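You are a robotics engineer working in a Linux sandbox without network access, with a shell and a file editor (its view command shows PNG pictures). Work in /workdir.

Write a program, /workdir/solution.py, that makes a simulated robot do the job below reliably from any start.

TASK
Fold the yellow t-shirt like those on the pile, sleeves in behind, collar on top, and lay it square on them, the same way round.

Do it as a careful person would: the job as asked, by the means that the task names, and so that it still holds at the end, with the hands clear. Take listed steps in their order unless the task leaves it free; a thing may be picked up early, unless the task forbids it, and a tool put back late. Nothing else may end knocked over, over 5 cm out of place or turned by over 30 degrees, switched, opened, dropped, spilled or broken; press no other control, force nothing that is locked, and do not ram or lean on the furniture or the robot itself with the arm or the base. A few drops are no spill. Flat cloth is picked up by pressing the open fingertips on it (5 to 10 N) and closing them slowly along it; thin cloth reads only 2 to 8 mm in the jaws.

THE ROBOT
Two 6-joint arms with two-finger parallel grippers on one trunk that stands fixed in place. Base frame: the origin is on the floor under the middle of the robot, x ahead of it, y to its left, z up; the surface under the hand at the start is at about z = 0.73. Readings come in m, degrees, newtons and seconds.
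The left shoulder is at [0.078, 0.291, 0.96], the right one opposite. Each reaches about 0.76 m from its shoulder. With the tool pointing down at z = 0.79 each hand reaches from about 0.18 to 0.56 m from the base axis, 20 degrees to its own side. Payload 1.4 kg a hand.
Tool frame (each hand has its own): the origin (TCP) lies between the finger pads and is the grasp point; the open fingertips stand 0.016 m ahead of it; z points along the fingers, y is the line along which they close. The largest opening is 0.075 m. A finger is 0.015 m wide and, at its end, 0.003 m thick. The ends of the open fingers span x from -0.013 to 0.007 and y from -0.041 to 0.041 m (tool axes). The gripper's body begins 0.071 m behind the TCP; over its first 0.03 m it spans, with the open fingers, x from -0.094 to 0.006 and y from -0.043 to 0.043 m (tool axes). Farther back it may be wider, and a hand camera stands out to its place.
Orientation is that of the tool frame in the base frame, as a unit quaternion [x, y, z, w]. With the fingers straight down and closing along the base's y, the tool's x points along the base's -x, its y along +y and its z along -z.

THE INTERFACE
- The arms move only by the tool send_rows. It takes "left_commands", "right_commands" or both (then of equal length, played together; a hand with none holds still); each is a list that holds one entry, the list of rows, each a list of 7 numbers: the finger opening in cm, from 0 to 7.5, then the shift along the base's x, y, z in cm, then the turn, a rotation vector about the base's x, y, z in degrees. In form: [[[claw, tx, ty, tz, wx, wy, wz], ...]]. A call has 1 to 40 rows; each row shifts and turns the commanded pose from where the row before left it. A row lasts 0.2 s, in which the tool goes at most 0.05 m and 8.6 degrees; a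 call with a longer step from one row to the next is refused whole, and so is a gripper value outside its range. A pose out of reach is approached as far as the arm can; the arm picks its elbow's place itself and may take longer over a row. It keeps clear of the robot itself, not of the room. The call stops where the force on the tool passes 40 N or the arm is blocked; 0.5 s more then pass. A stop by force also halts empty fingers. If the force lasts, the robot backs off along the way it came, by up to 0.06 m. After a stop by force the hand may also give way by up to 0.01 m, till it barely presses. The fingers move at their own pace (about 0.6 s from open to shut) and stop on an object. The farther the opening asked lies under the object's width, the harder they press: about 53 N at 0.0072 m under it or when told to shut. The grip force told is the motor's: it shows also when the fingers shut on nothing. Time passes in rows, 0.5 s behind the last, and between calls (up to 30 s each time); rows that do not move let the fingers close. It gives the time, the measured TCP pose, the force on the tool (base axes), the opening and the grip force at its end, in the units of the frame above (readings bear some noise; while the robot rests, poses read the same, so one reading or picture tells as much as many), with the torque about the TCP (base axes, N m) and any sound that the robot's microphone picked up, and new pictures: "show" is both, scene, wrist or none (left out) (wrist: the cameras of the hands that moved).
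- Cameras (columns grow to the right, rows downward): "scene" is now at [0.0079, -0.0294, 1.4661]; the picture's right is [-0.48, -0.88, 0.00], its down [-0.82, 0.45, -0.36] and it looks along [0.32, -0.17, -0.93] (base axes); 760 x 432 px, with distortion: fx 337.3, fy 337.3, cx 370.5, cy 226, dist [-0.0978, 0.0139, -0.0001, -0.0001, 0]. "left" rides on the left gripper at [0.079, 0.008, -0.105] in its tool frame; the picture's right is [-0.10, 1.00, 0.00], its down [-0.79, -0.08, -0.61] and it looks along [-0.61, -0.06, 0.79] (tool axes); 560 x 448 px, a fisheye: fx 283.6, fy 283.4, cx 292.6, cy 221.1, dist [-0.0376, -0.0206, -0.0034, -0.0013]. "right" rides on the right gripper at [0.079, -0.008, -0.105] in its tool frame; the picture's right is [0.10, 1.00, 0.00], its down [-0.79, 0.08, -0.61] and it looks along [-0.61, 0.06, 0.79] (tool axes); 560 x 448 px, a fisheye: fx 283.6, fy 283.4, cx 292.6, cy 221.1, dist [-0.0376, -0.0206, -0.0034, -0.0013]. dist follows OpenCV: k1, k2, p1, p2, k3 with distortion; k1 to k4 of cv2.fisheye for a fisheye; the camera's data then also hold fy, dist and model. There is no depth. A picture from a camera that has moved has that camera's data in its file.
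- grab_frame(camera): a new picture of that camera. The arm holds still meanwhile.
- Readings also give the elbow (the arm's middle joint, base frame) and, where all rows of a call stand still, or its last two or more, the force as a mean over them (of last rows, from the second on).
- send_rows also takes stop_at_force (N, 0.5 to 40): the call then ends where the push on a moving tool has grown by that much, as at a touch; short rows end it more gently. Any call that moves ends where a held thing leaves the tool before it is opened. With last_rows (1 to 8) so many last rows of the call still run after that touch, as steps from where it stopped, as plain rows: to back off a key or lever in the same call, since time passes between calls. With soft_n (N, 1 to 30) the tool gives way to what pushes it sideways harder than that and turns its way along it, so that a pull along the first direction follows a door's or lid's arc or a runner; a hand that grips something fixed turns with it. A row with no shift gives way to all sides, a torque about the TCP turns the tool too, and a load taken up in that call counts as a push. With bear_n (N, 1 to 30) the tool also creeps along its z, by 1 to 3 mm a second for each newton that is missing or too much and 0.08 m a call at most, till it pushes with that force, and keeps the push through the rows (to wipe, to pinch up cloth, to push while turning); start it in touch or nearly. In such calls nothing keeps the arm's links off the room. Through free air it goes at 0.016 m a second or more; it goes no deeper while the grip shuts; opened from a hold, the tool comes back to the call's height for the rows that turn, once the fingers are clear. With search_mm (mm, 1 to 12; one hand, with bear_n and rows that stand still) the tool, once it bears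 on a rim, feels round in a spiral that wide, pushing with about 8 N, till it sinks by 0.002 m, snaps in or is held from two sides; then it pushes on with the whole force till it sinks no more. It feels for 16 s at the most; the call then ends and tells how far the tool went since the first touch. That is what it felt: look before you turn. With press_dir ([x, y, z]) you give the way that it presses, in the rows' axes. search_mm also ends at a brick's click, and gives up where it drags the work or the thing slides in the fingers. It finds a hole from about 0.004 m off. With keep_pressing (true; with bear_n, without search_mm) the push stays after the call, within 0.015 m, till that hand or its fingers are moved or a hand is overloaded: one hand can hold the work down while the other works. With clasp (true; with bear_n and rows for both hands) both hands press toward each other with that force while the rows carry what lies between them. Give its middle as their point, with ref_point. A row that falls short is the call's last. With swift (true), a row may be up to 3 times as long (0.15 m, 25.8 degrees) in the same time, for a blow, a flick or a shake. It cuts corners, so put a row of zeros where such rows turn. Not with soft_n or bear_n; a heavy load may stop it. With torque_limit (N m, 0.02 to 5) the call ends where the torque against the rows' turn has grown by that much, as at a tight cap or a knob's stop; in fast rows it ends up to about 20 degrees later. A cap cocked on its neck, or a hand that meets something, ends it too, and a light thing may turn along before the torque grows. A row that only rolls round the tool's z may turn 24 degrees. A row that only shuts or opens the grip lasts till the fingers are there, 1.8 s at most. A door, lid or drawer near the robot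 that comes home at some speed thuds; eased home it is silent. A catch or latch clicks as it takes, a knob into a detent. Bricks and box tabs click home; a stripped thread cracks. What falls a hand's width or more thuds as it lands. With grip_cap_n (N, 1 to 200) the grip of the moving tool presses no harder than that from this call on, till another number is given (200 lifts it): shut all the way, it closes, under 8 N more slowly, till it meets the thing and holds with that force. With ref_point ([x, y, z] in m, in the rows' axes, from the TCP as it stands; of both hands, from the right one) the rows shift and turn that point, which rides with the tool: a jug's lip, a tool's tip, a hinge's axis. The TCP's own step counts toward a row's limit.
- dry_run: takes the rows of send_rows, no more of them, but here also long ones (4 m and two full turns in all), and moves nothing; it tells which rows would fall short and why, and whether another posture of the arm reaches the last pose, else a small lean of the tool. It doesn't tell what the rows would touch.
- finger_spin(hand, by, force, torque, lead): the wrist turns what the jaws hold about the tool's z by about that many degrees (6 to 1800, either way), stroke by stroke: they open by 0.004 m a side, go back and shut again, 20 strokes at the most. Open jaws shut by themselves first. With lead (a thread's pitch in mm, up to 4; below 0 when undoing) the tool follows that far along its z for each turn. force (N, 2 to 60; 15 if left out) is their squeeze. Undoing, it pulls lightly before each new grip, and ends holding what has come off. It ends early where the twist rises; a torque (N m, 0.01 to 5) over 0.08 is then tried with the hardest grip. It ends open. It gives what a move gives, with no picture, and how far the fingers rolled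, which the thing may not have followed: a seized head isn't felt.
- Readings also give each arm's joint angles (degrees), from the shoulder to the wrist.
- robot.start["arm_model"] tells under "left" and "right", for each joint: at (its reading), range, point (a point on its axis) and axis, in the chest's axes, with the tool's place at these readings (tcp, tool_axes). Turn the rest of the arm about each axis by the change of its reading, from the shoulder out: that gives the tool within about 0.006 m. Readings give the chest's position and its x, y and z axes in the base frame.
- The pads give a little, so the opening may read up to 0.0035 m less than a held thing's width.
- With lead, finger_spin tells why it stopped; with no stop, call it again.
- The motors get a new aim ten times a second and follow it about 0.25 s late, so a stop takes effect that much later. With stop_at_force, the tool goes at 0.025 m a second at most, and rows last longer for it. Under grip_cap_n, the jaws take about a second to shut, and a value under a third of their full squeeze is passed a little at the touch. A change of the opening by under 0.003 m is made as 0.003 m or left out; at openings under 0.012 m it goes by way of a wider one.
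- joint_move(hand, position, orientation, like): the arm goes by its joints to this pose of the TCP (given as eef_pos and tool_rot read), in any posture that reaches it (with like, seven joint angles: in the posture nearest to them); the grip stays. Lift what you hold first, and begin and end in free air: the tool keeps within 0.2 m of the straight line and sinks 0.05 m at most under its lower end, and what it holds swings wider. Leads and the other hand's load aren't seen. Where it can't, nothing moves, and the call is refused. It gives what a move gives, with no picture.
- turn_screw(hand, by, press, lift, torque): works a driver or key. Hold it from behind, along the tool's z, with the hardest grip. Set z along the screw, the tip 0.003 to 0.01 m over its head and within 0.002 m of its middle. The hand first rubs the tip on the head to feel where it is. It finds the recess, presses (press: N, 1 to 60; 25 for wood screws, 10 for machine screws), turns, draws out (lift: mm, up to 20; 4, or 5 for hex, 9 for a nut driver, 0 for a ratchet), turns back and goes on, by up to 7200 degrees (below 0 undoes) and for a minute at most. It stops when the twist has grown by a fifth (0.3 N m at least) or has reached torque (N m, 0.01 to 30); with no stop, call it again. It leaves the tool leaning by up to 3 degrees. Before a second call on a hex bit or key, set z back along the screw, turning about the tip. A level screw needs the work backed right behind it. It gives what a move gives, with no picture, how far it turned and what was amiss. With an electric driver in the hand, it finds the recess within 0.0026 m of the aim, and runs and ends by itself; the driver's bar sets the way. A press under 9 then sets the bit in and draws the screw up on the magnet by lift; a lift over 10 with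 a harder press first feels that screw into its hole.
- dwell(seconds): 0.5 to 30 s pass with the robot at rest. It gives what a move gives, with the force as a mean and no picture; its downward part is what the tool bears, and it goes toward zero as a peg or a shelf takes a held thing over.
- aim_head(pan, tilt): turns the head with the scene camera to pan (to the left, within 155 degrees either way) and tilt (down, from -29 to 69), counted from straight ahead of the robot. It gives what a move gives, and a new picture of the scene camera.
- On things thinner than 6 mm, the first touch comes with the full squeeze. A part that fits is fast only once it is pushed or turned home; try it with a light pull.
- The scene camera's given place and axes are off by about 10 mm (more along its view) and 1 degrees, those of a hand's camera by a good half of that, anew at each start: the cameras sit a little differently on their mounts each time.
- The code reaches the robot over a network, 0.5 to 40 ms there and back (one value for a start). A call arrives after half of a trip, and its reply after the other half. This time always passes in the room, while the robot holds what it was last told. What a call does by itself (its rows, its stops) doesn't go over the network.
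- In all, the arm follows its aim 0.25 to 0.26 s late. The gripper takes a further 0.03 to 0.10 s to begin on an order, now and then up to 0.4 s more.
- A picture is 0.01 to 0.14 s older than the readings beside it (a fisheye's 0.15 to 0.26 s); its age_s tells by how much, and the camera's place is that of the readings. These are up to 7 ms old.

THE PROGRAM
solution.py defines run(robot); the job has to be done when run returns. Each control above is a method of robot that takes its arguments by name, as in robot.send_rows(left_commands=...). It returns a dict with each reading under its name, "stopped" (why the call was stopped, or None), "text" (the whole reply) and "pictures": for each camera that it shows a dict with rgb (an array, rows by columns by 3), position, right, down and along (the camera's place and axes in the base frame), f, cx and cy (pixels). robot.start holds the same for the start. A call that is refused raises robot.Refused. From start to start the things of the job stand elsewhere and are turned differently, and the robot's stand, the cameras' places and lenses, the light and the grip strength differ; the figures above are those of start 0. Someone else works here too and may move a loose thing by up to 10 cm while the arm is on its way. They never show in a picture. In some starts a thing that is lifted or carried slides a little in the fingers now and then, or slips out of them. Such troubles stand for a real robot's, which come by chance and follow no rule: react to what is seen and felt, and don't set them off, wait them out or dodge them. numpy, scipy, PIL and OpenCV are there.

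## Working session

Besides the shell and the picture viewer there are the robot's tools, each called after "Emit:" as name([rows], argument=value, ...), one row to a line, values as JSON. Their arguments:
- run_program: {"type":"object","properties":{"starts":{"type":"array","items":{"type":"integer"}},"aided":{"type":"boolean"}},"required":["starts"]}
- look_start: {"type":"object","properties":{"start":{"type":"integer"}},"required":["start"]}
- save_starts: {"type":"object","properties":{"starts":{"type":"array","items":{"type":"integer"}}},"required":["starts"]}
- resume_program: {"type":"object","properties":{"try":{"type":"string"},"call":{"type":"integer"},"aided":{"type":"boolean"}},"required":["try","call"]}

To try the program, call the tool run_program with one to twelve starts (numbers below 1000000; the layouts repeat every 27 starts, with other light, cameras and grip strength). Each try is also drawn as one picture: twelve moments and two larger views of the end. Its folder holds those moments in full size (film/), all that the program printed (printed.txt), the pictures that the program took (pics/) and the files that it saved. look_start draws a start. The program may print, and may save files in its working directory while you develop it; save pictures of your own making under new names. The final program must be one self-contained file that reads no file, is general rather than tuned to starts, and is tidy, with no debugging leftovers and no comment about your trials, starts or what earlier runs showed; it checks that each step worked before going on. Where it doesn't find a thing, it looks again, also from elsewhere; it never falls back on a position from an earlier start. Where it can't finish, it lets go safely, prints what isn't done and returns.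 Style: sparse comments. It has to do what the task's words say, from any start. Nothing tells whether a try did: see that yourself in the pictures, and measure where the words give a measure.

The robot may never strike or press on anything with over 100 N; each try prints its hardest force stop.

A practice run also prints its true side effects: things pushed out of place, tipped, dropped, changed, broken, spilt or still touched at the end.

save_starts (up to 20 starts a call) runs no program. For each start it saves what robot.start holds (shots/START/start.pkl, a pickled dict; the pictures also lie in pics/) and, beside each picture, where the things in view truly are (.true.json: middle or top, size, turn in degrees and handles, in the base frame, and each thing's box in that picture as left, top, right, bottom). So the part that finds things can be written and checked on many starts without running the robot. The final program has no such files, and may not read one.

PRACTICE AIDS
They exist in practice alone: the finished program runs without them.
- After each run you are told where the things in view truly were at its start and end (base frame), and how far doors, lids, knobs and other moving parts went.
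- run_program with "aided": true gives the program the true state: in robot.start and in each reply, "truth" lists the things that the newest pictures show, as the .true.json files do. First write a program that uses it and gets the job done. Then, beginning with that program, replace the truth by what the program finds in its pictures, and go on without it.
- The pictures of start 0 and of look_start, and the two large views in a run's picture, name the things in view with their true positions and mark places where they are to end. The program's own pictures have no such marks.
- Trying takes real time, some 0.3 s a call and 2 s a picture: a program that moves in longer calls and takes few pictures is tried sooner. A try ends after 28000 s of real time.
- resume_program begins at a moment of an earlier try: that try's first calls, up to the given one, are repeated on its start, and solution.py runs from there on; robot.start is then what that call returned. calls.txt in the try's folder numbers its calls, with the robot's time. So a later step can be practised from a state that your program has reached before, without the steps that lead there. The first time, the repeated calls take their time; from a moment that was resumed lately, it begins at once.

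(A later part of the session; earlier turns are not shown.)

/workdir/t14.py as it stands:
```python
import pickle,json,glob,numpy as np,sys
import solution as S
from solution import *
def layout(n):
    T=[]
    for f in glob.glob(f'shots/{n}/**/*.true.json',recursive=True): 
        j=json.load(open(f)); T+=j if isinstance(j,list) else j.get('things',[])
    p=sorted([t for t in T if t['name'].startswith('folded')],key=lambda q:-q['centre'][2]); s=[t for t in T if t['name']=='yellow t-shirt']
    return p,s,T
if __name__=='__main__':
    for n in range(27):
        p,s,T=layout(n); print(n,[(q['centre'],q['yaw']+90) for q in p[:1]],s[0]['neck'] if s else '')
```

```bash
cd /workdir && cat src/4_job.py
```

```text
# ---------------------------------------------------------------- the job

PARK = Stop({h: A([0.36, 0.33 * s, 1.08]) for h, s in SIDE.items()}, dict.fromkeys(SIDE, (0, 50, 0)))
UPRIGHT, CARRYING = (1.5, 1, 30), (4, 3, 0.5)
OPENING = 4.0
GATHERED = 0.0055


class Job:
    crease = {'far': 0.074, 'near': 0.087}
    fold, grip, depth = 0.18, 0.135, 0.04
    ahead, height, level, behind = 0.11, 0.15, 0.12, 0.12
    inset, opening, press = 0.013, 5.5, 8
    lay = ((-0.09, 0.15), (-0.065, 0.11), (-0.035, 0.07), (-0.01, 0.035), (0, 0.016))
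    own, most = 'near', 64

    def __init__(self, robot):
        self.robot, self.arms = robot, Arms(robot)
        self.eye, self.lens = np.zeros(3), {h: np.zeros(3) for h in SIDE}
        self.room = self.scene = self.mark = self.home = None
        self.wary = True

    # ---- looking

    def look(self):
        """Parks the hands out of the way and takes a scene picture."""
        if not self.arms.go([PARK], 'scene'):
            self.arms.go([Stop({h: self.arms.tip(h) + [-0.02, 0.03 * s, 0.02] for h, s in SIDE.items()}), PARK])
            self.arms.last = self.robot.grab_frame(camera='scene')
        self.scene = self.arms.last['pictures']['scene']

    def view(self, height):
        return View(dict(self.scene, position=self.scene['position'] + self.eye), height)

    def survey(self):
        """Finds the shirt, the pile and the wall; the shirt's size sets the scene camera's distance right."""
        self.robot.aim_head(pan=0, tilt=69)
        self.look()
        view = self.view(0.003)
        fits = [(*view.flat_shirt(mark), mark) for mark in view.prints()]
        if len(fits) < 2 or max(f[1] for f in fits) < 0.6:
            raise Again('the flat shirt and the pile are not both seen')
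        shirt, _, scale, self.mark = max(fits, key=lambda f: f[1])
        self.eye += (self.scene['position'] - shirt.at(PRINT)) * (1 / scale - 1)
        view = self.view(0.003)
        shirt = view.flat_shirt(self.find(view))[0]
        self.home = self.find_pile(~morph(drawn(shirt), cv2.MORPH_DILATE, 25))[0]
        self.room = Room(self.arms.drift, view.wall(shirt), self.home)

    def find(self, view):
        """The print of the shirt being folded."""
        marks = view.prints()
        if self.room and len(marks) > 1:
            marks.remove(min(marks, key=lambda m: np.linalg.norm(m.origin - self.room.pile.origin)))
        mark = min(marks, key=lambda m: np.linalg.norm(m.origin - self.mark.origin), default=None)
        if mark is None or np.linalg.norm(mark.origin - self.mark.origin) > 0.3:
            raise Again("the shirt's print is not seen")
        self.mark = mark
        return mark

    def find_pile(self, where=True):
        """The pile's frame (origin in its middle) and its layers."""
        view = self.view(PILE_HEIGHT - 0.002)
        mark = max(view.prints(), key=lambda m: np.linalg.norm(m.origin - self.mark.origin), default=self.mark)
        if np.linalg.norm(mark.origin - self.mark.origin) < 0.12:
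            raise Again('the pile is not seen')
        mask = view.garment(mark) & where & (np.linalg.norm(mark.local(GRID), axis=2) < 0.16)
        frame = view.straightened(mark, mask, -0.035, 0.075)
        far = np.percentile(frame.local(GRID[mask])[:, 0], 99.7)
        return frame.moved(far - 0.085, 0.006), view.print_layers(0.002) + [Layer(0, mask, view.height, 0.012)]

    def picture(self, hand):
        cam = self.arms.last['pictures'].get(hand) or self.robot.grab_frame(camera=hand)['pictures'][hand]
        return cam, *self.arms.read(hand), self.arms.gap(hand)

    def correct(self, hands, layers, most=0.04):
        """Sets the hands' drift from their cameras, which also shows whether the cloth is still where it was seen."""
        for hand in hands:
            cam, tip, R, gap = self.picture(hand)
            cam = dict(cam, position=cam['position'] + R.apply(self.lens[hand]))
            drift, share = locate(cam, tip, R, gap, layers, self.arms.drift[hand], most / 3)
            note('locate', hand, drift - self.arms.drift[hand], share)  # DEBUG
            if share > 0.55 and np.linalg.norm(drift - self.arms.drift[hand]) < most:
                self.arms.drift[hand] = drift + (tip - self.arms.aim[hand][0]) * [0.6, 0.6, 0]
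            elif self.wary:
                raise Again('the cloth is not where it was seen')

    def flat_layers(self, view, shirt, folded):
        def open_side(P):
            return shirt.local(P)[:, 1] * folded < 0.02

        return [Layer(0, drawn(shirt), 0.004, 0.002, open_side)] + view.print_layers(0.003)

    def calibrate(self):
        """Holds the fingers over plain cloth, to see where they are for their cameras and on the map."""
        view = self.view(0.003)
        shirt = view.flat_shirt(self.find(view))[0]
        todo = list(SIDE)
        for u, v, z in ((0.08, 0.095, 0.06), (0.12, 0.09, 0.035)):
            stop = Stop({h: shirt.at(u, v * s, z) for h, s in SIDE.items()}, dict.fromkeys(SIDE, (shirt.heading, 0, 0)), 5.0)
            self.arms.go(self.room.route([stop]), 'wrist')
            for hand in list(todo):
                shift = lens_shift(*self.picture(hand))
                if shift is not None:
                    self.lens[hand] = shift
                    todo.remove(hand)
            if not todo:
                break
        note('lens', self.lens)  # DEBUG
        self.correct(SIDE, self.flat_layers(view, shirt, 0), 0.06)

    # ---- gripping

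    def holds(self, hand):
        """Thin cloth reads about 2 mm when squeezed hard, and more when it is not."""
        return 0.02 > self.arms.gap(hand) > (0.0013 if self.arms.last[hand + '_finger_force'] > 25 else 0.002)

    def pinch(self, tips, angles, opening=OPENING, wanted=0.0, first=8):
        """Presses the open fingers on the cloth and closes them slowly along it."""
        todo = list(tips)
        for press in (first, 11, 13):
            touch = {h: tips[h] + UP * 0.004 for h in todo}
            path = [Stop(touch, angles, rows=2), Stop(touch, press=press, rows=2)]
            path += [Stop(touch, claw=claw, press=press + 0.3 * (i % 2 == 0)) for i, claw in enumerate(np.arange(opening - 0.45, 1.2, -0.45))]
            self.arms.must(path + [Stop(touch, claw=0, press=press + 0.6)])
            todo = [h for h in todo if not self.holds(h) or self.arms.gap(h) < wanted and press < 13]
            if not todo:
                return
            touch = {h: touch[h] for h in todo}
            self.arms.must([Stop(touch, claw=opening, press=2, rows=3), Stop({h: p + UP * 0.012 for h, p in touch.items()}, rows=2)])
        raise Again('the fingers do not take the cloth')

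    def lift(self, path):
        """Plays a path with cloth in both hands; where one has lost it, the other puts it back."""
        if not (self.arms.go(path) and all(self.holds(h) for h in SIDE)):
            self.arms.go(path[::-1])
            raise Again('the shirt slipped from the fingers')

    def let_go(self, way=0.0):
        """Opens the fingers, draws them back along themselves, then up and apart."""
        arms, angles = self.arms, self.arms.angles()
        tips = {h: arms.tip(h) + way for h in SIDE}
        opening = Stop({h: tips[h] + UP * 0.002 for h in SIDE}, claw={h: max(3.0, arms.claw[h]) for h in SIDE}, rows=3)
        drawn_out = {h: tips[h] - arms.aim[h][1].apply([0, 0, 0.035]) for h in SIDE}
        clear = {h: A([min(p[0], self.room.wall - 0.14), p[1] + 0.1 * SIDE[h], p[2] + 0.06]) for h, p in drawn_out.items()}
        easy = {h: a * [1, 1, 0.3] for h, a in angles.items()}
        arms.go([opening] + self.room.route([Stop(drawn_out, angles, rows=2), Stop(clear, easy)], guess=angles))

    # ---- the sides

    def span(self, shirt, side, near):
        """Where along a crease to grip, and how far back the hands must go to pass the sill on their way up."""
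        x, slope = shirt.at(0, side * 0.08)[0], shirt.e[0]
        room = (self.room.wall - 0.112 - x) / slope
        far = np.clip(room, np.clip(room + 0.022, 0.3, 0.33), 0.35)
        back = max(0, far - room)
        return {'near': np.clip((0.236 + self.arms.drift[near][0] - x) / slope + back, 0.028, 0.07), 'far': far}, back

    def first_side(self, shirt):
        """The side to begin with, and where that fold should leave the shirt for the other side's."""
        middle = shirt.at(0.19)
        side = 1 if middle[1] < 0 else -1
        y = side * max(side * middle[1] + 0.02, 0)
        if side > 0:
            y = max(middle[1] + 0.02, min(y, self.room.pile.origin[1] - 0.29))
        shift = abs(y - middle[1])
        slack = np.degrees((shift - 0.015) / 0.17)
        x = np.clip(middle[0], min(0.4, self.room.wall - 0.262), self.room.wall - 0.262)
        x = min(x, middle[0] + 0.25 * shift)
        return side, Frame((x, y), shirt.heading - np.clip(shirt.heading, -slack, slack)).moved(-0.19)

    def fold_side(self, folded):
        """Lifts the shirt along a crease till the side hangs free, and lays it down again over that side."""
        arms, room, view = self.arms, self.room, self.view(0.003)
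        shirt = view.flat_shirt(self.find(view), folded)[0]
        side, goal = (-folded, shirt.moved(0, -folded * 0.008)) if folded else self.first_side(shirt)
        first = 'left' if side > 0 else 'right'
        second = other(first)
        far, near = (first, second) if self.own == 'far' else (second, first)
        span, back = self.span(shirt, side, near)
        goal = goal.moved(-self.span(goal, side, near)[1] if not folded else -back)
        note('side', side, far, shirt.origin, shirt.heading, goal.origin, goal.heading, span, back)  # DEBUG
        yaw = dict.fromkeys(SIDE, 0.0)
        stiff = {first: (2, 1, 1), second: (4, 1, 6)}

        def crease(frame, v=0.0, z=0.0, taut=0.0, **options):
            tips = {far: frame.at(span['far'] + taut, side * (self.crease['far'] + v), z),
                    near: frame.at(span['near'] - taut, side * (self.crease['near'] + v), z)}
            return Stop(tips, {h: (frame.heading + yaw[h], 32 if h == far else -8, -side * 40 * (h == first)) for h in tips}, **options)

        both = room.postures(crease(goal, 0, 0.04), stiff)[0]
        yaw = {h: both[h][0] - goal.heading for h in SIDE}
        stiff = {first: (8, 1, 1), second: (8, 1, 6)}
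        stop = crease(shirt)
        tips, upright = stop.tips, {h: (*a[:2], 0) for h, a in stop.angles.items()}
        hover = {far: tips[far] + [-0.03, 0.02 * SIDE[far], 0.05], near: tips[near] + UP * 0.03}
        aside = hover[second] + [0.01, 0.13 * SIDE[second], 0.04]
        layers = self.flat_layers(view, shirt, folded)

        arms.must(room.route([Stop({first: hover[first], second: aside}, upright, OPENING)], (3, 1, 3)), 'wrist')
        self.correct([first], layers if first == far else layers[:1])
        angles = room.postures(Stop({first: tips[first]}, upright), (8, 1, 30))[0]
        arms.must([Stop({first: tips[first] + UP * 0.018}, angles)])
        self.pinch({first: tips[first]}, angles)
        held = tips[first] + UP * 0.018
        angles = room.postures(Stop({first: held, second: tips[second]}, stop.angles), {**stiff, second: (8, 1, 30)})[0]
        arms.must([Stop({first: held}, {first: angles[first] * [1, 1, 0.5]}, rows=2),
                   Stop({first: held, second: (aside + hover[second]) / 2}, angles)]
                  + room.route([Stop({first: held, second: hover[second]}, angles, step=0.03)], stiff), 'wrist')
        self.correct([second], layers if second == far else layers[:1])
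        arms.must([Stop({first: held, second: tips[second] + UP * 0.018}, angles)])
        self.pinch({second: tips[second]}, angles)

        top = 0.148 if folded else 0.158
        start, peak = crease(shirt.moved(-back), taut=0.002), crease(goal, -top, top, 0.002)
        rise = [Stop({h: p + (peak.tips[h] - p) * [f ** 1.3, f ** 1.3, f] for h, p in start.tips.items()}, peak.angles, step=0.025,
                     rows=3 if f < 0.3 else 1) for f in (0.16, 0.45, 0.7, 1)]
        fall = [crease(goal, v, z, 0.002, step=0.017) for v, z in (
            (0.012 - top, top - 0.004), (0.035 - top, top - 0.022), (-0.075, 0.085), (-0.035, 0.045), (-0.008, 0.022), (0, 0.015))]
        room.route(rise + fall, stiff, arms.angles())
        self.lift(rise)
        arms.go(fall)
        self.let_go(goal.n * side * 0.008)
        self.look()
        return side

    # ---- the lower half

    def fold_half(self):
        """Lifts the middle of the strip and lays the chest over the lower half."""
        view = self.view(0.008)
        mark = self.find(view)
        mask = view.garment(mark)
        strip = view.straightened(mark, mask, -0.22, 0.07).moved(self.fold - PRINT)
        note('strip', strip.origin, strip.heading, view.sides(strip, mask, [-0.17, -0.09, 0, 0.09, 0.16]))  # DEBUG
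        edges = dict(zip(SIDE, np.median(view.sides(strip, mask, [-0.015, 0, 0.015]), 0)))

        def stop(u, z, apart=0.0, **options):
            tips = {h: strip.at(u, edges[h] + s * (apart - self.inset), z) for h, s in SIDE.items()}
            return Stop(tips, {h: (strip.heading - 90 * s, 28, 0) for h, s in SIDE.items()}, **options)

        angles = self.room.postures(stop(0, 0), UPRIGHT)[0]
        self.arms.go(self.room.route([stop(0, 0.1, 0.07, claw=self.opening)], guess=angles) + [Stop(stop(0, 0.035).tips, angles)], 'wrist')
        self.correct(SIDE, view.print_layers(0.003) + [Layer(0, mask, view.height, 0.004)])
        self.pinch(stop(0, 0).tips, angles, self.opening, 0.0052, self.press)
        x = [p[0] for p in stop(0, 0).tips.values()]
        ahead, lift = min(self.ahead, self.room.wall - 0.11 - max(x)), self.height
        behind = min(self.behind, min(x) - max(d[0] for d in self.arms.drift.values()) - 0.225)
        rise = [stop(0, 0.03, rows=3), stop(0.3 * ahead, 0.65 * lift, step=0.02), stop(0.7 * ahead, 0.93 * lift, step=0.02), stop(ahead, lift, step=0.02)]
        turning = max(ahead - self.level, 0.08 - behind)
        fall = [stop(turning, lift - 0.003, step=0.018), stop((turning - behind) / 2, 0.57 * lift, step=0.018), stop(-behind, 0.02, step=0.018)]
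        note('half', ahead, turning, behind)  # DEBUG
        self.room.route(rise + fall, guess=angles)
        self.lift(rise)
        self.arms.go(fall[:1], 'both')  # DEBUG
        fall = fall[1:]  # DEBUG
        self.arms.go(fall)
        self.let_go(-strip.e * 0.008)
        self.look()

    # ---- the pile

    def carry_stop(self, frame, u, z, half, lean=35, **options):
        tips = {h: frame.at(u, s * half, z) for h, s in SIDE.items()}
        return Stop(tips, {h: (frame.heading, self.tilt[h], -s * lean) for h, s in SIDE.items()}, **options)

    def laying(self, pile, half, **options):
        return [self.carry_stop(pile, self.grip - 0.103 + u, PILE_HEIGHT + z, half, **options) for u, z in self.lay]

    def shortfall(self, pile):
        """How far the pile has to come to the right for the right hand to reach over it."""
        room, self.tilt = Room(self.arms.drift, self.room.wall, pile), dict.fromkeys(SIDE, 12)
        for shift in np.arange(0, 0.26, 0.01):
            room.pile = pile.moved(0, -shift)
            angles, over, cost = room.postures(self.laying(room.pile, 0.05)[-1], (6, 1, 0.7))
            if over < 0.002 and angles['right'][2] < self.most and angles['right'][1] < 32:
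                break
        self.tilt = {h: a[1] for h, a in angles.items()}
        note('reach', angles, cost)  # DEBUG
        return shift

    def slide_pile(self, pile, layers, shift):
        """Pushes the pile sideways by its foot, with both fingertips of the left hand."""
        side, arms = -np.sign(shift), self.arms

        def stop(v, z, **options):
            return Stop({'left': pile.at(-0.005, side * v, z)}, {'left': (pile.heading + 90 * side, -12, 0)}, 7.5, **options)

        arms.go(self.room.route([stop(0.13, 0.14), stop(0.125, 0.06)], (6, 1, 6)), 'wrist')
        self.correct(['left'], layers)
        sag = np.clip(arms.read('left')[0][2] - arms.aim['left'][0][2], -0.012, 0.008)
        end, low = 0.09 - abs(shift), 0.01 - sag
        arms.go(self.room.route([stop(0.118, low, step=0.02), stop(0.095, low, step=0.012)], (6, 1, 6)))
        self.room.pile = pile.moved(0, shift)
        arms.go(self.room.route([stop(end, low, step=0.012)], (6, 1, 6)), 'both')
        arms.go(self.room.route([stop(end + 0.035, 0.02, step=0.02), stop(end + 0.045, 0.14)], (6, 1, 6)))
        self.look()

    def bring_pile(self):
        for _ in range(3):
            self.room.pile, layers = self.find_pile()
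            shift = self.shortfall(self.room.pile)
            note('pile', self.room.pile.origin, self.room.pile.heading, shift)  # DEBUG
            if not shift:
                return
            self.slide_pile(self.room.pile, layers, -shift - 0.012)

    def gather(self, edges, heading, layers):
        """One finger comes down inside each side edge; the other sweeps in along the mat, under all layers."""
        wide = self.depth + 0.016
        low = Stop({h: edges[h] + UP * 0.05 for h in SIDE}, {h: (heading, self.tilt[h], -12 * s) for h, s in SIDE.items()})
        tilt = self.tilt = {h: a[1] for h, a in self.room.postures(low, (30, 1, 30))[0].items()}

        def stop(hands, gap, press=0.0, z=0.0, out=0.0, **options):
            lean = np.interp(gap, [0.015, wide], [30, 12])
            inward, up = self.depth - out - gap / 2 * np.cos(np.radians(lean)), 0.003 + z + gap / 2 * np.sin(np.radians(lean))
            tips = {h: edges[h] - unit(heading + 90) * SIDE[h] * inward + UP * up for h in hands}
            return Stop(tips, {h: (heading, tilt[h], -lean * SIDE[h]) for h in hands}, 100 * gap if gap > 0.01 else 0, press, **options)

        self.arms.must(self.room.route([stop(SIDE, wide, z=0.12, out=0.05)]) + [stop(SIDE, wide, z=0.045, out=0.01)], 'wrist')
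        self.correct(SIDE, layers)
        todo = list(SIDE)
        for attempt in range(3):
            path = [stop(todo, wide, z=0.03), stop(todo, wide, rows=3), stop(todo, wide, 3 + attempt, rows=2)]
            self.arms.must(path + [stop(todo, gap, 3 + attempt) for gap in np.linspace(wide, 0.016, 11)[1:]] + [stop(todo, 0.01, 3)], 'wrist')
            todo = [h for h in todo if self.arms.gap(h) < GATHERED]
            if not todo or attempt == 2:
                return
            self.arms.go([stop(todo, wide, z=0.01, rows=4), stop(todo, wide, z=0.045)])
            edges = {h: p - unit(heading) * 0.012 * (h in todo) for h, p in edges.items()}

    def stack(self):
        """Takes the packet by both sides and lays it on the pile, far end first."""
        arms, room = self.arms, self.room
        room.pile, layers = self.find_pile()
        pile, on_mat = room.pile, dict(arms.drift)
        arms.go(room.route([self.carry_stop(pile, 0, PILE_HEIGHT + z, half, claw=1.5) for z, half in ((0.16, 0.07), (0.06, 0.052))], CARRYING), 'wrist')
        self.correct(SIDE, layers)
        on_pile = dict(arms.drift)
        arms.go(room.route([self.carry_stop(pile, -0.03, PILE_HEIGHT + 0.15, 0.07)], CARRYING))
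        arms.drift.update(on_mat)

        view, low = self.view(0.02), self.view(0.012)
        mark = self.find(view)
        mask = low.garment(mark)
        packet = low.straightened(mark, mask, -0.045, 0.06)
        u, v = packet.local(GRID[mask]).T
        packet = packet.moved((u[abs(v) < 0.06].min() + u.max()) / 2 - 0.1 + self.grip)
        note('packet', packet.origin, packet.heading, low.sides(packet, mask, [-0.055, -0.03, 0, 0.03, 0.06, 0.08]), packet.local(GRID[mask]).min(0), packet.local(GRID[mask]).max(0))  # DEBUG
        left, right = np.median(low.sides(packet, mask, [-0.01, 0, 0.01]), 0)
        self.gather({'left': packet.at(0, left), 'right': packet.at(0, right)}, packet.heading, view.print_layers(0.003) + [Layer(0, mask, low.height, 0.006)])
        packet, half = packet.moved(0, (left + right) / 2), (left - right) / 2 - self.depth + 0.004
        top = min(-0.03, room.wall - 0.17 - packet.origin[0])
        rise = room.route([self.carry_stop(packet, min(top, 0) * 0.3, 0.04, half, 32, rows=3), self.carry_stop(packet, top * 0.7, 0.1, half, step=0.025),
                           self.carry_stop(packet, top, 0.19, half, step=0.025)], CARRYING)
        arms.go(rise, 'both')

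        start, over, turned = packet.at(top), pile.at(self.grip - 0.103 + self.lay[0][0]), pile.heading - packet.heading
        path = []
        for f in (0.33, 0.66, 1):
            stop = self.carry_stop(Frame(start + (over - start) * f, packet.heading + turned * f), 0, 0.19, half, step=0.025)
            stop.tips = {h: p + (1 - f) * (on_pile[h] - arms.drift[h]) for h, p in stop.tips.items()}
            path.append(stop)
        arms.drift.update(on_pile)
        arms.go(room.route(path, CARRYING, arms.angles()))
        arms.go(room.route(self.laying(pile, half, step=0.015), CARRYING, arms.angles()), 'wrist')
        tips, angles = {h: arms.tip(h) for h in SIDE}, arms.angles()

        def apart(v, z, **options):
            return Stop({h: tips[h] + pile.n * s * v + UP * z for h, s in SIDE.items()}, angles, **options)

        arms.go([apart(0.012, 0, claw=3.0, rows=3)] + room.route([apart(0.045, 0.005, rows=3), apart(0.06, 0.06), apart(0.06, 0.13)], guess=angles))
        room.pile_height = 2 * PILE_HEIGHT
        self.look()

    def return_pile(self):
        shift = self.room.pile.local(self.home.origin)[1]
        if shift > 0.025:
            view = self.view(PILE_HEIGHT + 0.02)
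            self.wary = False
            self.slide_pile(self.room.pile, view.print_layers(0.004), shift)

    # ---- the whole

    def attempt(self, step, *args):
        """Where a step finds things otherwise than seen, it lets go, looks again and begins anew."""
        for left in (2, 1, 0):
            self.wary = left == 2
            try:
                return step(*args)
            except Again as why:
                note('AGAIN', why)  # DEBUG
                if not left:
                    raise
                self.retreat()

    def retreat(self):
        if self.room and min(self.arms.tip(h)[2] for h in SIDE) < TABLE + 0.1:
            self.let_go()
        self.look()

    def work(self):
        self.attempt(self.survey)
        self.attempt(self.calibrate)
        self.attempt(self.fold_side, self.attempt(self.fold_side, 0))
        self.attempt(self.fold_half)
        self.attempt(self.bring_pile)
        self.attempt(self.stack)
        self.return_pile()


def run(robot):
    job = Job(robot)
    try:
        job.work()
    except (Unfinished, robot.Refused) as why:
        print('Not done: the shirt is not folded on the pile;', why)
        job.retreat()
```

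```bash
cd /workdir && cat src/5_debug.py b.py build.py; cat fake.py; cat rep.py; cat seq2.py; cat tr.py
```

```text
import time as _time, json as _json, sys as _sys
_T0 = _time.time()
np.set_printoptions(precision=3, suppress=True, linewidth=200)
def _fmt(v):
    if isinstance(v, np.ndarray): return str(v.round(3).tolist()).replace(', ', ',')
    if isinstance(v, dict): return ' '.join(k[0] + _fmt(x) for k, x in v.items())
    return '%.3f' % v if isinstance(v, float) else str(v)
def log(*a): print(*[_fmt(v) for v in a], file=open('log.txt', 'a'))
def note(tag, *a):
    if tag == 'locate' and hasattr(locate, 'info'):
        x, n = locate.info; return log('   locate', a[0][0], 'change', (a[1][:2] * 1000).round().astype(int), 'd', (x[:3] * 1000).round().astype(int), 'rot', np.degrees(x[3:]).round().astype(int), 'k %.2f n %d' % (a[2], n))
    log('  #' + tag, *a)
_go, _route, _N = Arms.go, Room.route, [0]
_JOB = []
def _truth(L):
    T = L.get('truth') or []
    t = [t for t in T if t['name'] == 'yellow t-shirt']; p = [t for t in T if t['name'].startswith('folded')]
    if t and p:
        p.sort(key=lambda q: -q['centre'][2]); F = Frame(p[0]['centre'], p[0]['yaw'] + 90); t = t[0]
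        if np.linalg.norm(F.local(A(t['centre']))) > 0.1: F = Frame((0, 0), 0)
        try: log('  #truth corners', F.local(A(t['corners'])), 'own', F.local(A(t['own_corners'])), 'neck', F.local(A(t['neck'])), 'top', t['top_z'], 'pile', [(q['centre'][:2], q['yaw'] + 90) for q in p])
        except Exception as e: log('  #truth', repr(e), str(t))
def _logged(s, stops, show=None):
    f = _sys._getframe(1)
    if f.f_code.co_name == 'must': f = f.f_back
    tag = f.f_code.co_name
    if tag == 'look': tag = 'look_' + f.f_back.f_code.co_name
    ok = _go(s, stops, show); L = s.last
    msg = '%-16s r%.0f t%.1f' % (tag[:16], _time.time() - _T0, L['time'])
    for h in SIDE:
        if any(h in k.tips for k in stops):
            p, R = s.read(h); want = [k.tips[h] for k in stops if h in k.tips][-1] - s.drift[h]
            msg += ' | %s %.3f %.3f %.3f (%d %d %d) e%s Fz %.0f g %.1f/%.0f' % (h[0], *p, *angles_of(R), _fmt(((p - want) * 1000).round().astype(int)), L[h + '_wrist_force'][2], L[h + '_finger_gap'] * 1000, L[h + '_finger_force'])
    log(msg)
    for line in L['text'].split('\n'):
        if line and line.split(':')[0].split('_')[0] not in ('time', 'left', 'right', 'chest position', 'chest axes', 'head pan, tilt', 'stops so far') and 'joints allow' not in line and 'pictures' not in line and 'hardest' not in line: log('    !', line[:200])
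    if show and type(s.robot).__name__ != 'Fake':
        from PIL import Image
        _N[0] += 1
        for name, c in L.get('pictures', {}).items():
            f = 'p%02d_%s_%s' % (_N[0], tag, name); d = {k: (v.tolist() if hasattr(v, 'tolist') else v) for k, v in c.items() if k != 'rgb'}
            if name in SIDE: d.update(tip=s.read(name)[0].tolist(), quat=L[name + '_tool_rot'], gap=s.gap(name), drift=s.drift[name].tolist(), lens=_JOB[0].lens[name].tolist())
            else: d.update(eye=_JOB[0].eye.tolist(), truth=L.get('truth'))
            Image.fromarray(c['rgb']).save(f + '.png'); _json.dump(d, open(f + '.json', 'w'))
        if show != 'wrist': _truth(L)
    return ok
def _routed(s, stops, *a, **k):
    _route(s, stops, *a, **k)
    for q in stops:
        o = s.strain(q.tips, A([[q.angles[h] for h in q.tips]]))[0]
        if o.max() > 0.004: log('      posture', _sys._getframe(1).f_code.co_name, q.tips, {h: A(v).round() for h, v in q.angles.items()}, 'bad %.3f' % o.max(), (['reach', 'close', 'q4', 'q6', 'table', 'wall', 'side', 'stand', 'sill', 'pile'] * len(q.tips) + ['arms'])[o.argmax()])
    return stops
Arms.go, Room.route = _logged, _routed
_init = Job.__init__
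def _made(s, robot):
    _init(s, robot); _JOB[:] = [s]
    k = VARIANT.get(round(robot.start['pictures']['scene']['f'], 2) if 'scene' in robot.start['pictures'] else 0, {}); s.__dict__.update(k); log('variant', str(k))
Job.__init__ = _made
from build import build
X=dict(own='far',crease={'far':0.083,'near':0.076})
P1=dict(inset=0.012,opening=5.5); P2=dict(inset=0.022,opening=6.5); P3=dict(inset=0.012,opening=4.0,press=11)
M=dict(grip=0.112,lay=((-0.04,0.15),(-0.03,0.1),(-0.012,0.05),(0,0.016)))
build(variants={3:{**X,**P1},16:{**X,**P2,**M},10:{**X,**P3},19:{**X,**P1,**M},
 18:P2,7:{**P3,**M},20:P1,5:{**P2,**M},14:P3,4:{**P1,**M},21:P2,13:{**P3,**M}})
import sys,glob,pickle,re,os
def build(variants=None,extra='',final=False):
    t=''.join(open(f).read() for f in sorted(glob.glob('/workdir/src/[1-4]*.py')))
    if final: t=''.join(l for l in t.splitlines(True) if '# DEBUG' not in l)
    else:
        V={}
        for s,k in (variants or {}).items(): V[round(pickle.load(open(f'/workdir/shots/{s}/start.pkl','rb'))['pictures']['scene']['f'],2)]=k
        assert len(V)==len(variants or {})
        t+=open('/workdir/src/5_debug.py').read()+'VARIANT = %r\n'%V+extra
    open('/workdir/solution.py','w').write(t)
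if __name__=='__main__': build(final='final' in sys.argv)
import pickle, json, sys, glob, os, time, numpy as np
from scipy.spatial.transform import Rotation as Rot
import solution as S, lib
def cam(n,pat):
    c=lib.load(sorted(glob.glob(f'/workdir/runs/022_start{n}/p*{pat}.png'))[0][:-4])
    for k in ('position','right','down','along'): c[k]=np.array(c[k])
    return c
class Fake:
    fake=1
    class Refused(Exception): pass
    def __init__(s,n):
        s.n=n; s.start=pickle.load(open(f'/workdir/shots/{n}/start.pkl','rb')); s.st=dict(s.start); s.st['text']=''; s.st['stopped']=None; s.k=0
    def aim_head(s,**k): return s.st
    def grab_frame(s,**k): return s.st
    def send_rows(s,**k):
        st=dict(s.st)
        for h in ('left','right'):
            if h+'_commands' in k:
                p=np.array(st[h+'_eef_pos']);R=Rot.from_quat(st[h+'_tool_rot']); rows=k[h+'_commands'][0]
                assert len(rows)<=40
                for r in rows:
                    assert np.linalg.norm(r[1:4])<=5 and np.linalg.norm(r[4:])<=8.6 and 0<=r[0]<=7.5,r
                    p=p+np.array(r[1:4])/100;R=Rot.from_rotvec(r[4:],degrees=True)*R
                st[h+'_eef_pos']=p.round(5).tolist();st[h+'_tool_rot']=R.as_quat().tolist(); st[h+'_finger_gap']=max(0.006,r[0]/100)
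        if k.get('show')=='scene':
            st['pictures']={'scene':cam(s.n,['start_scene','op1_park_scene','op2_park_scene','op3_park_scene'][min(s.k,3)])}; s.k+=1
        st['time']+=0.5+0.2*len(rows); s.st=st; return st
if __name__=='__main__':
    os.chdir('/tmp'); S.Job.correct=lambda *a,**k:None; S.lens_shift=lambda *a:np.zeros(3); S.Job.picture=lambda *a:()
    for n in sys.argv[1:]:
        if os.path.exists('log.txt'): os.remove('log.txt')
        t=time.time(); S.run(Fake(int(n))); L=open('log.txt').read().split('\n')
        print(n,'cpu %.1f'%(time.time()-t),L[-2][:40],*[l[:190] for l in L if '#' in l or 'posture' in l][:24],sep='\n')
import sys,re
run=sys.argv[1]
for s in sys.argv[2].split(','):
    L=open(f'runs/{run}_start{s}/log.txt').read().split('\n'); out=[]; last=''
    for l in L:
        if l.startswith('    !'):
            m=re.search(r'(left|right).*?(limit at 40|other arm|robot.s body|leant on something, up to \d+|joint \d|blocked|stretch|left the tool|slid)',l); e='!%s:%s'%(last,(m[1][0]+' '+m[2][-12:]) if m else l[5:60])
            if e not in out: out.append(e)
        elif re.search(r' r\d+ t',l):
            last=l[:16].strip()
            if last in('pinch','gather') and re.search(r'g [\d.]+/[1-9]\d',l): out.append(last[0]+' '+','.join(re.findall(r'g ([\d.]+)/\d+',l)))
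        elif '#AGAIN' in l: out.append('AGAIN '+l[9:40])
        elif '#side ' in l: out.append('S'+' '.join(l.split()[1:3]))
        elif 'locate' in l and float(re.search(r'k ([\d.]+)',l)[1])<0.6: out.append('k'+re.search(r'k ([\d.]+)',l)[1])
    print(s,' | '.join(out))
import sys,glob,json,numpy as np,cv2,lib
from PIL import Image, ImageDraw
run=sys.argv[1]; S=sys.argv[2].split(',')
def norm(a):
    a=a.astype(float); return np.clip((a/np.percentile(a,98))**0.8*235,0,255).astype('u1')
n=200; cols=3 if len(S)>4 else 2; W=Image.new('RGB',((n*3+8)*cols,n*((len(S)+cols-1)//cols)))
for i,s in enumerate(S):
    P=sorted(glob.glob(f'runs/{run}_start{s}/p*look*scene.png'))
    for j,(tag,w) in enumerate((('fold_side',0.22),('fold_half',0.15),('',0.15))):
        Q=[p for p in P if tag in p]
        if not Q: continue
        p=Q[-1]; c=lib.load(p[:-4]); c['position']=np.array(c['position'])+c['eye']; T=c.get('truth') or []
        t=[t for t in T if t['name']=='yellow t-shirt']
        m=np.array(t[0]['centre']) if t else np.array([0.42,0,0.73]) if tag else np.array([0.4,0.36,0.79])
        im=Image.fromarray(norm(lib.topview(c,z=0.735 if m[2]<0.77 else 0.785,x=(m[0]-w,m[0]+w),y=(m[1]-w,m[1]+w),res=2*w/n)))
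        ImageDraw.Draw(im).text((3,3),s+' '+p.split('/')[-1][:-10].replace('look_',''),fill='red'); W.paste(im,(i%cols*(n*3+8)+j*n,i//cols*n))
W.save('v/a.png')
import sys,glob,json,numpy as np,solution as S
run=sys.argv[1]
for s in sys.argv[2].split(','):
    P=sorted(glob.glob(f'runs/{run}_start{s}/p*look*scene.json')); out=s.rjust(3)
    for tag in ('fold_half',''):
        Q=[p for p in P if tag in p]
        if not Q: continue
        T=json.load(open(Q[-1])).get('truth') or []; t=[t for t in T if t['name']=='yellow t-shirt']
        if not t: continue
        t=t[0]; c=np.array(t['corners']); p=sorted([q for q in T if q['name'].startswith('folded')],key=lambda q:-q['centre'][2])
        if t['centre'][2]>0.77: F=S.Frame(p[0]['centre'],p[0]['yaw']+90); base=0.771
        else: F=S.Frame(c.mean(0),0); base=0.73
        c=F.local(c); c=c[np.argsort(c[:,0])]; near,far=c[:2],c[2:]; near=near[np.argsort(-near[:,1])]; far=far[np.argsort(-far[:,1])]
        f=lambda a:'(%s)'%' '.join('%d,%d'%tuple(np.round(q*1000)) for q in np.atleast_2d(a))
        out+=' | near%s far%s hem%s neck%s h%d'%(f(near),f(far),f(F.local(np.array(t['own_corners'][:2]))),f(F.local(np.array(t['neck']))),1000*(t['top_z']-base))
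    print(out)
```

```bash
cd /workdir && cat t16.py && cat t15.py | head -50 && cat lib.py && cat lg.sh && cat sh3.py && ls shots | tr '\n' ' ' && ls runs | sed 's/_.*//' | sort | uniq -c | tail -8
```

```text
from t15 import *
def show(n,moves):
    p,s,T=layout(n); P0=Frame(p[0]['centre'],p[0]['yaw']+90); w=wall_of(T); room=Room({h:np.zeros(3) for h in SIDE},w,P0)
    for m in moves:
        P=room.pile=P0.moved(*m); out='%d %s'%(n,m)
        for u,z in ((0.005,0.016),(0.015,0.09)):
            st=Stop({h:P.at(u,s*0.055,PILE_HEIGHT+z) for h,s in SIDE.items()},{h:(P.heading,12,-s*35) for h,s in SIDE.items()})
            a,o,c=room.postures(st,(3,1.2,0.7)); out+='  '+S._fmt({h:(v-[P.heading,0,0]).round().astype(int) for h,v in a.items()})+' o%.3f c%d'%(o,c)
        print(out)
for n in (0,22,9,1,8,19): show(n,[(0,0,0),(-0.015,-0.035,0),(0,-0.05,-12),(-0.03,-0.07,-12)])
show(24,[(-0.05,-0.14,0),(-0.07,-0.15,0),(-0.04,-0.16,-15)])
from t14 import *
from multiprocessing import Pool
def wall_of(T):
    for t in T:
        if t['name']=='checked towel': return round(t['centre'][0]+0.386,3)
        if t['name']=='teal tray': return t['centre'][0]+0.12
        if 'window handle' in t['name']: return t['centre'][0]-0.037
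    return 0.642
def ok(room,P,lean,tilt):
    room.pile=P; res=[]
    for u,z in ((0.009,0.016),(0.02,0.09)):
        st=Stop({h:P.at(u,s*0.055,PILE_HEIGHT+z) for h,s in SIDE.items()},{h:(P.heading,12,-s*35) for h,s in SIDE.items()})
        a,o,c=room.postures(st,(4,1.2,0.7)); res.append(a)
        if o>0.003 or a['right'][2]>lean+(z>0.05)*8 or max(a['right'][1],a['left'][1])>tilt+(z>0.05)*5 or max(abs(a[h][0]-P.heading) for h in SIDE)>6 or a['left'][2]>-10: return None
    return res[0]
def f(n):
    p,s,T=layout(n); P=Frame(p[0]['centre'],p[0]['yaw']+90); w=wall_of(T); room=Room({h:np.zeros(3) for h in SIDE},w,P); out='%2d %s %d wall %.3f:'%(n,P.origin[:2],P.heading,w)
    for ang in (0,15,25):
        for d in np.arange(0,0.26,0.02):
            a=ok(room,P.moved(-d*np.sin(np.radians(ang)),-d*np.cos(np.radians(ang))),60,36)
            if a: break
        out+=' %d:%.2f'%(ang,d)
        if not d: out+=' '+S._fmt({h:v.round() for h,v in a.items()}); break
    return out
if __name__=='__main__': print(*Pool(2).map(f,range(27)),sep='\n')
import numpy as np, cv2, json, pickle
from PIL import Image
def project(cam, P):
    P=np.asarray(P,float); d=P-np.asarray(cam['position'])
    x=d@np.asarray(cam['right']); y=d@np.asarray(cam['down']); z=d@np.asarray(cam['along'])
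    k=cam['dist']
    if cam['model']=='fisheye':
        r=np.hypot(x,y)+1e-12; th=np.arctan2(r,z); t2=th*th
        td=th*(1+t2*(k[0]+t2*(k[1]+t2*(k[2]+t2*k[3])))); u=td*x/r; v=td*y/r; ok=th<1.2
    else:
        zz=np.maximum(z,1e-6); a=x/zz; b=y/zz; r2=a*a+b*b; s=1+r2*(k[0]+r2*(k[1]+r2*k[4]))
        u=a*s+2*k[2]*a*b+k[3]*(r2+2*a*a); v=b*s+k[2]*(r2+2*b*b)+2*k[3]*a*b; ok=(z>0)&(r2<3.5)
    return np.where(ok,cam['f']*u+cam['cx'],-9), np.where(ok,cam['fy']*v+cam['cy'],-9)
def topview(cam,z=0.732,x=(0.1,0.8),y=(-0.5,0.7),res=0.001):
    X,Y=np.meshgrid(np.arange(x[1],x[0],-res),np.arange(y[1],y[0],-res),indexing='ij')
    u,v=project(cam,np.stack([X,Y,np.full_like(X,z)],-1))
    return cv2.remap(np.ascontiguousarray(cam['rgb']),u.astype('f4'),v.astype('f4'),cv2.INTER_CUBIC)
def grid(im,x,y,res,step=0.05):
    im=im.copy()
    for gx in np.arange(np.ceil(x[0]/step),x[1]/step)*step:
        r=int(round((x[1]-gx)/res)); im[min(r,im.shape[0]-1),::6]=(255,0,255); cv2.putText(im,'%.2f'%gx,(0,r),0,0.4,(255,0,0))
    for gy in np.arange(np.ceil(y[0]/step),y[1]/step)*step:
        c=int(round((y[1]-gy)/res)); im[::6,min(c,im.shape[1]-1)]=(255,0,255); cv2.putText(im,'%.2f'%gy,(c,12),0,0.35,(255,0,0))
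    return im
def load(p):
    c=json.load(open(p+'.json')); c['rgb']=np.array(Image.open(p+'.png').convert('RGB')); return c
def ray(cam,u,v):
    p=np.array([[[u,v]]],float); K=np.array([[cam['f'],0,cam['cx']],[0,cam['fy'],cam['cy']],[0,0,1]])
    if cam['model']=='fisheye': q=cv2.fisheye.undistortPoints(p,K,np.array(cam['dist'],float))[0,0]
    else: q=cv2.undistortPoints(p,K,np.array(cam['dist'],float))[0,0]
    d=q[0]*np.array(cam['right'])+q[1]*np.array(cam['down'])+np.array(cam['along']); return d/np.linalg.norm(d)
def sheet(paths,out,cols=3,scale=1.0,crop=None):
    from PIL import ImageDraw
    ims=[]
    for p in paths:
        im=Image.open(p).convert('RGB')
        if crop and 'scene' in p or crop and 'film' in p: im=im.crop(crop)
        im=im.resize((int(im.width*scale),int(im.height*scale)),Image.BICUBIC); ImageDraw.Draw(im).text((3,3),p.split('/')[-1],fill='red'); ims.append(im)
    w=max(i.width for i in ims);h=max(i.height for i in ims)
    W=Image.new('RGB',(w*cols,h*((len(ims)+cols-1)//cols)))
    for i,im in enumerate(ims): W.paste(im,(i%cols*w,i//cols*h))
    W.save(out)
#!/bin/bash
# run start from to
grep -v '^calib\|#lens\|#sides\|^variant\|^look_\|^let_go' runs/$1_start$2/log.txt | sed 's/ \+r[0-9]* t/ t/; s/(the readings.*//; s/Fz /F/g; s/ 0\./ ./g' | cut -c1-170 | sed -n "$3,$4p"
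import glob,sys
from PIL import Image, ImageDraw
import numpy as np
run=sys.argv[1]; S=sys.argv[2].split(','); pat=sys.argv[3]; k=int(sys.argv[4])
w,h=300,240
W=Image.new('RGB',(w*k,h*len(S)))
for i,s in enumerate(S):
    P=[p for p in sorted(glob.glob(f'runs/{run}_start{s}/p*{pat}*.png')) if 'look' not in p][-k:]
    for j,p in enumerate(P):
        im=Image.open(p).convert('RGB')
        im=im.crop((230,70,510,294)) if 'scene' in p else im.crop((50,0,510,368))
        im=im.resize((w,h),Image.BICUBIC); a=np.array(im).astype(float); im=Image.fromarray(np.clip((a/np.percentile(a,97))**0.8*235,0,255).astype('u1'))
        ImageDraw.Draw(im).text((3,3),p[9:],fill='red'); W.paste(im,(j*w,i*h))
W.save('v/a.png')
0 1 10 11 118 12 13 14 145 15 16 17 172 18 19 199 2 20 21 22 23 24 25 26 3 37 4 5 6 64 7 8 9 91       1 021
     12 022
      1 023
      1 024
     12 025
     12 026
     12 027
      6 028
```

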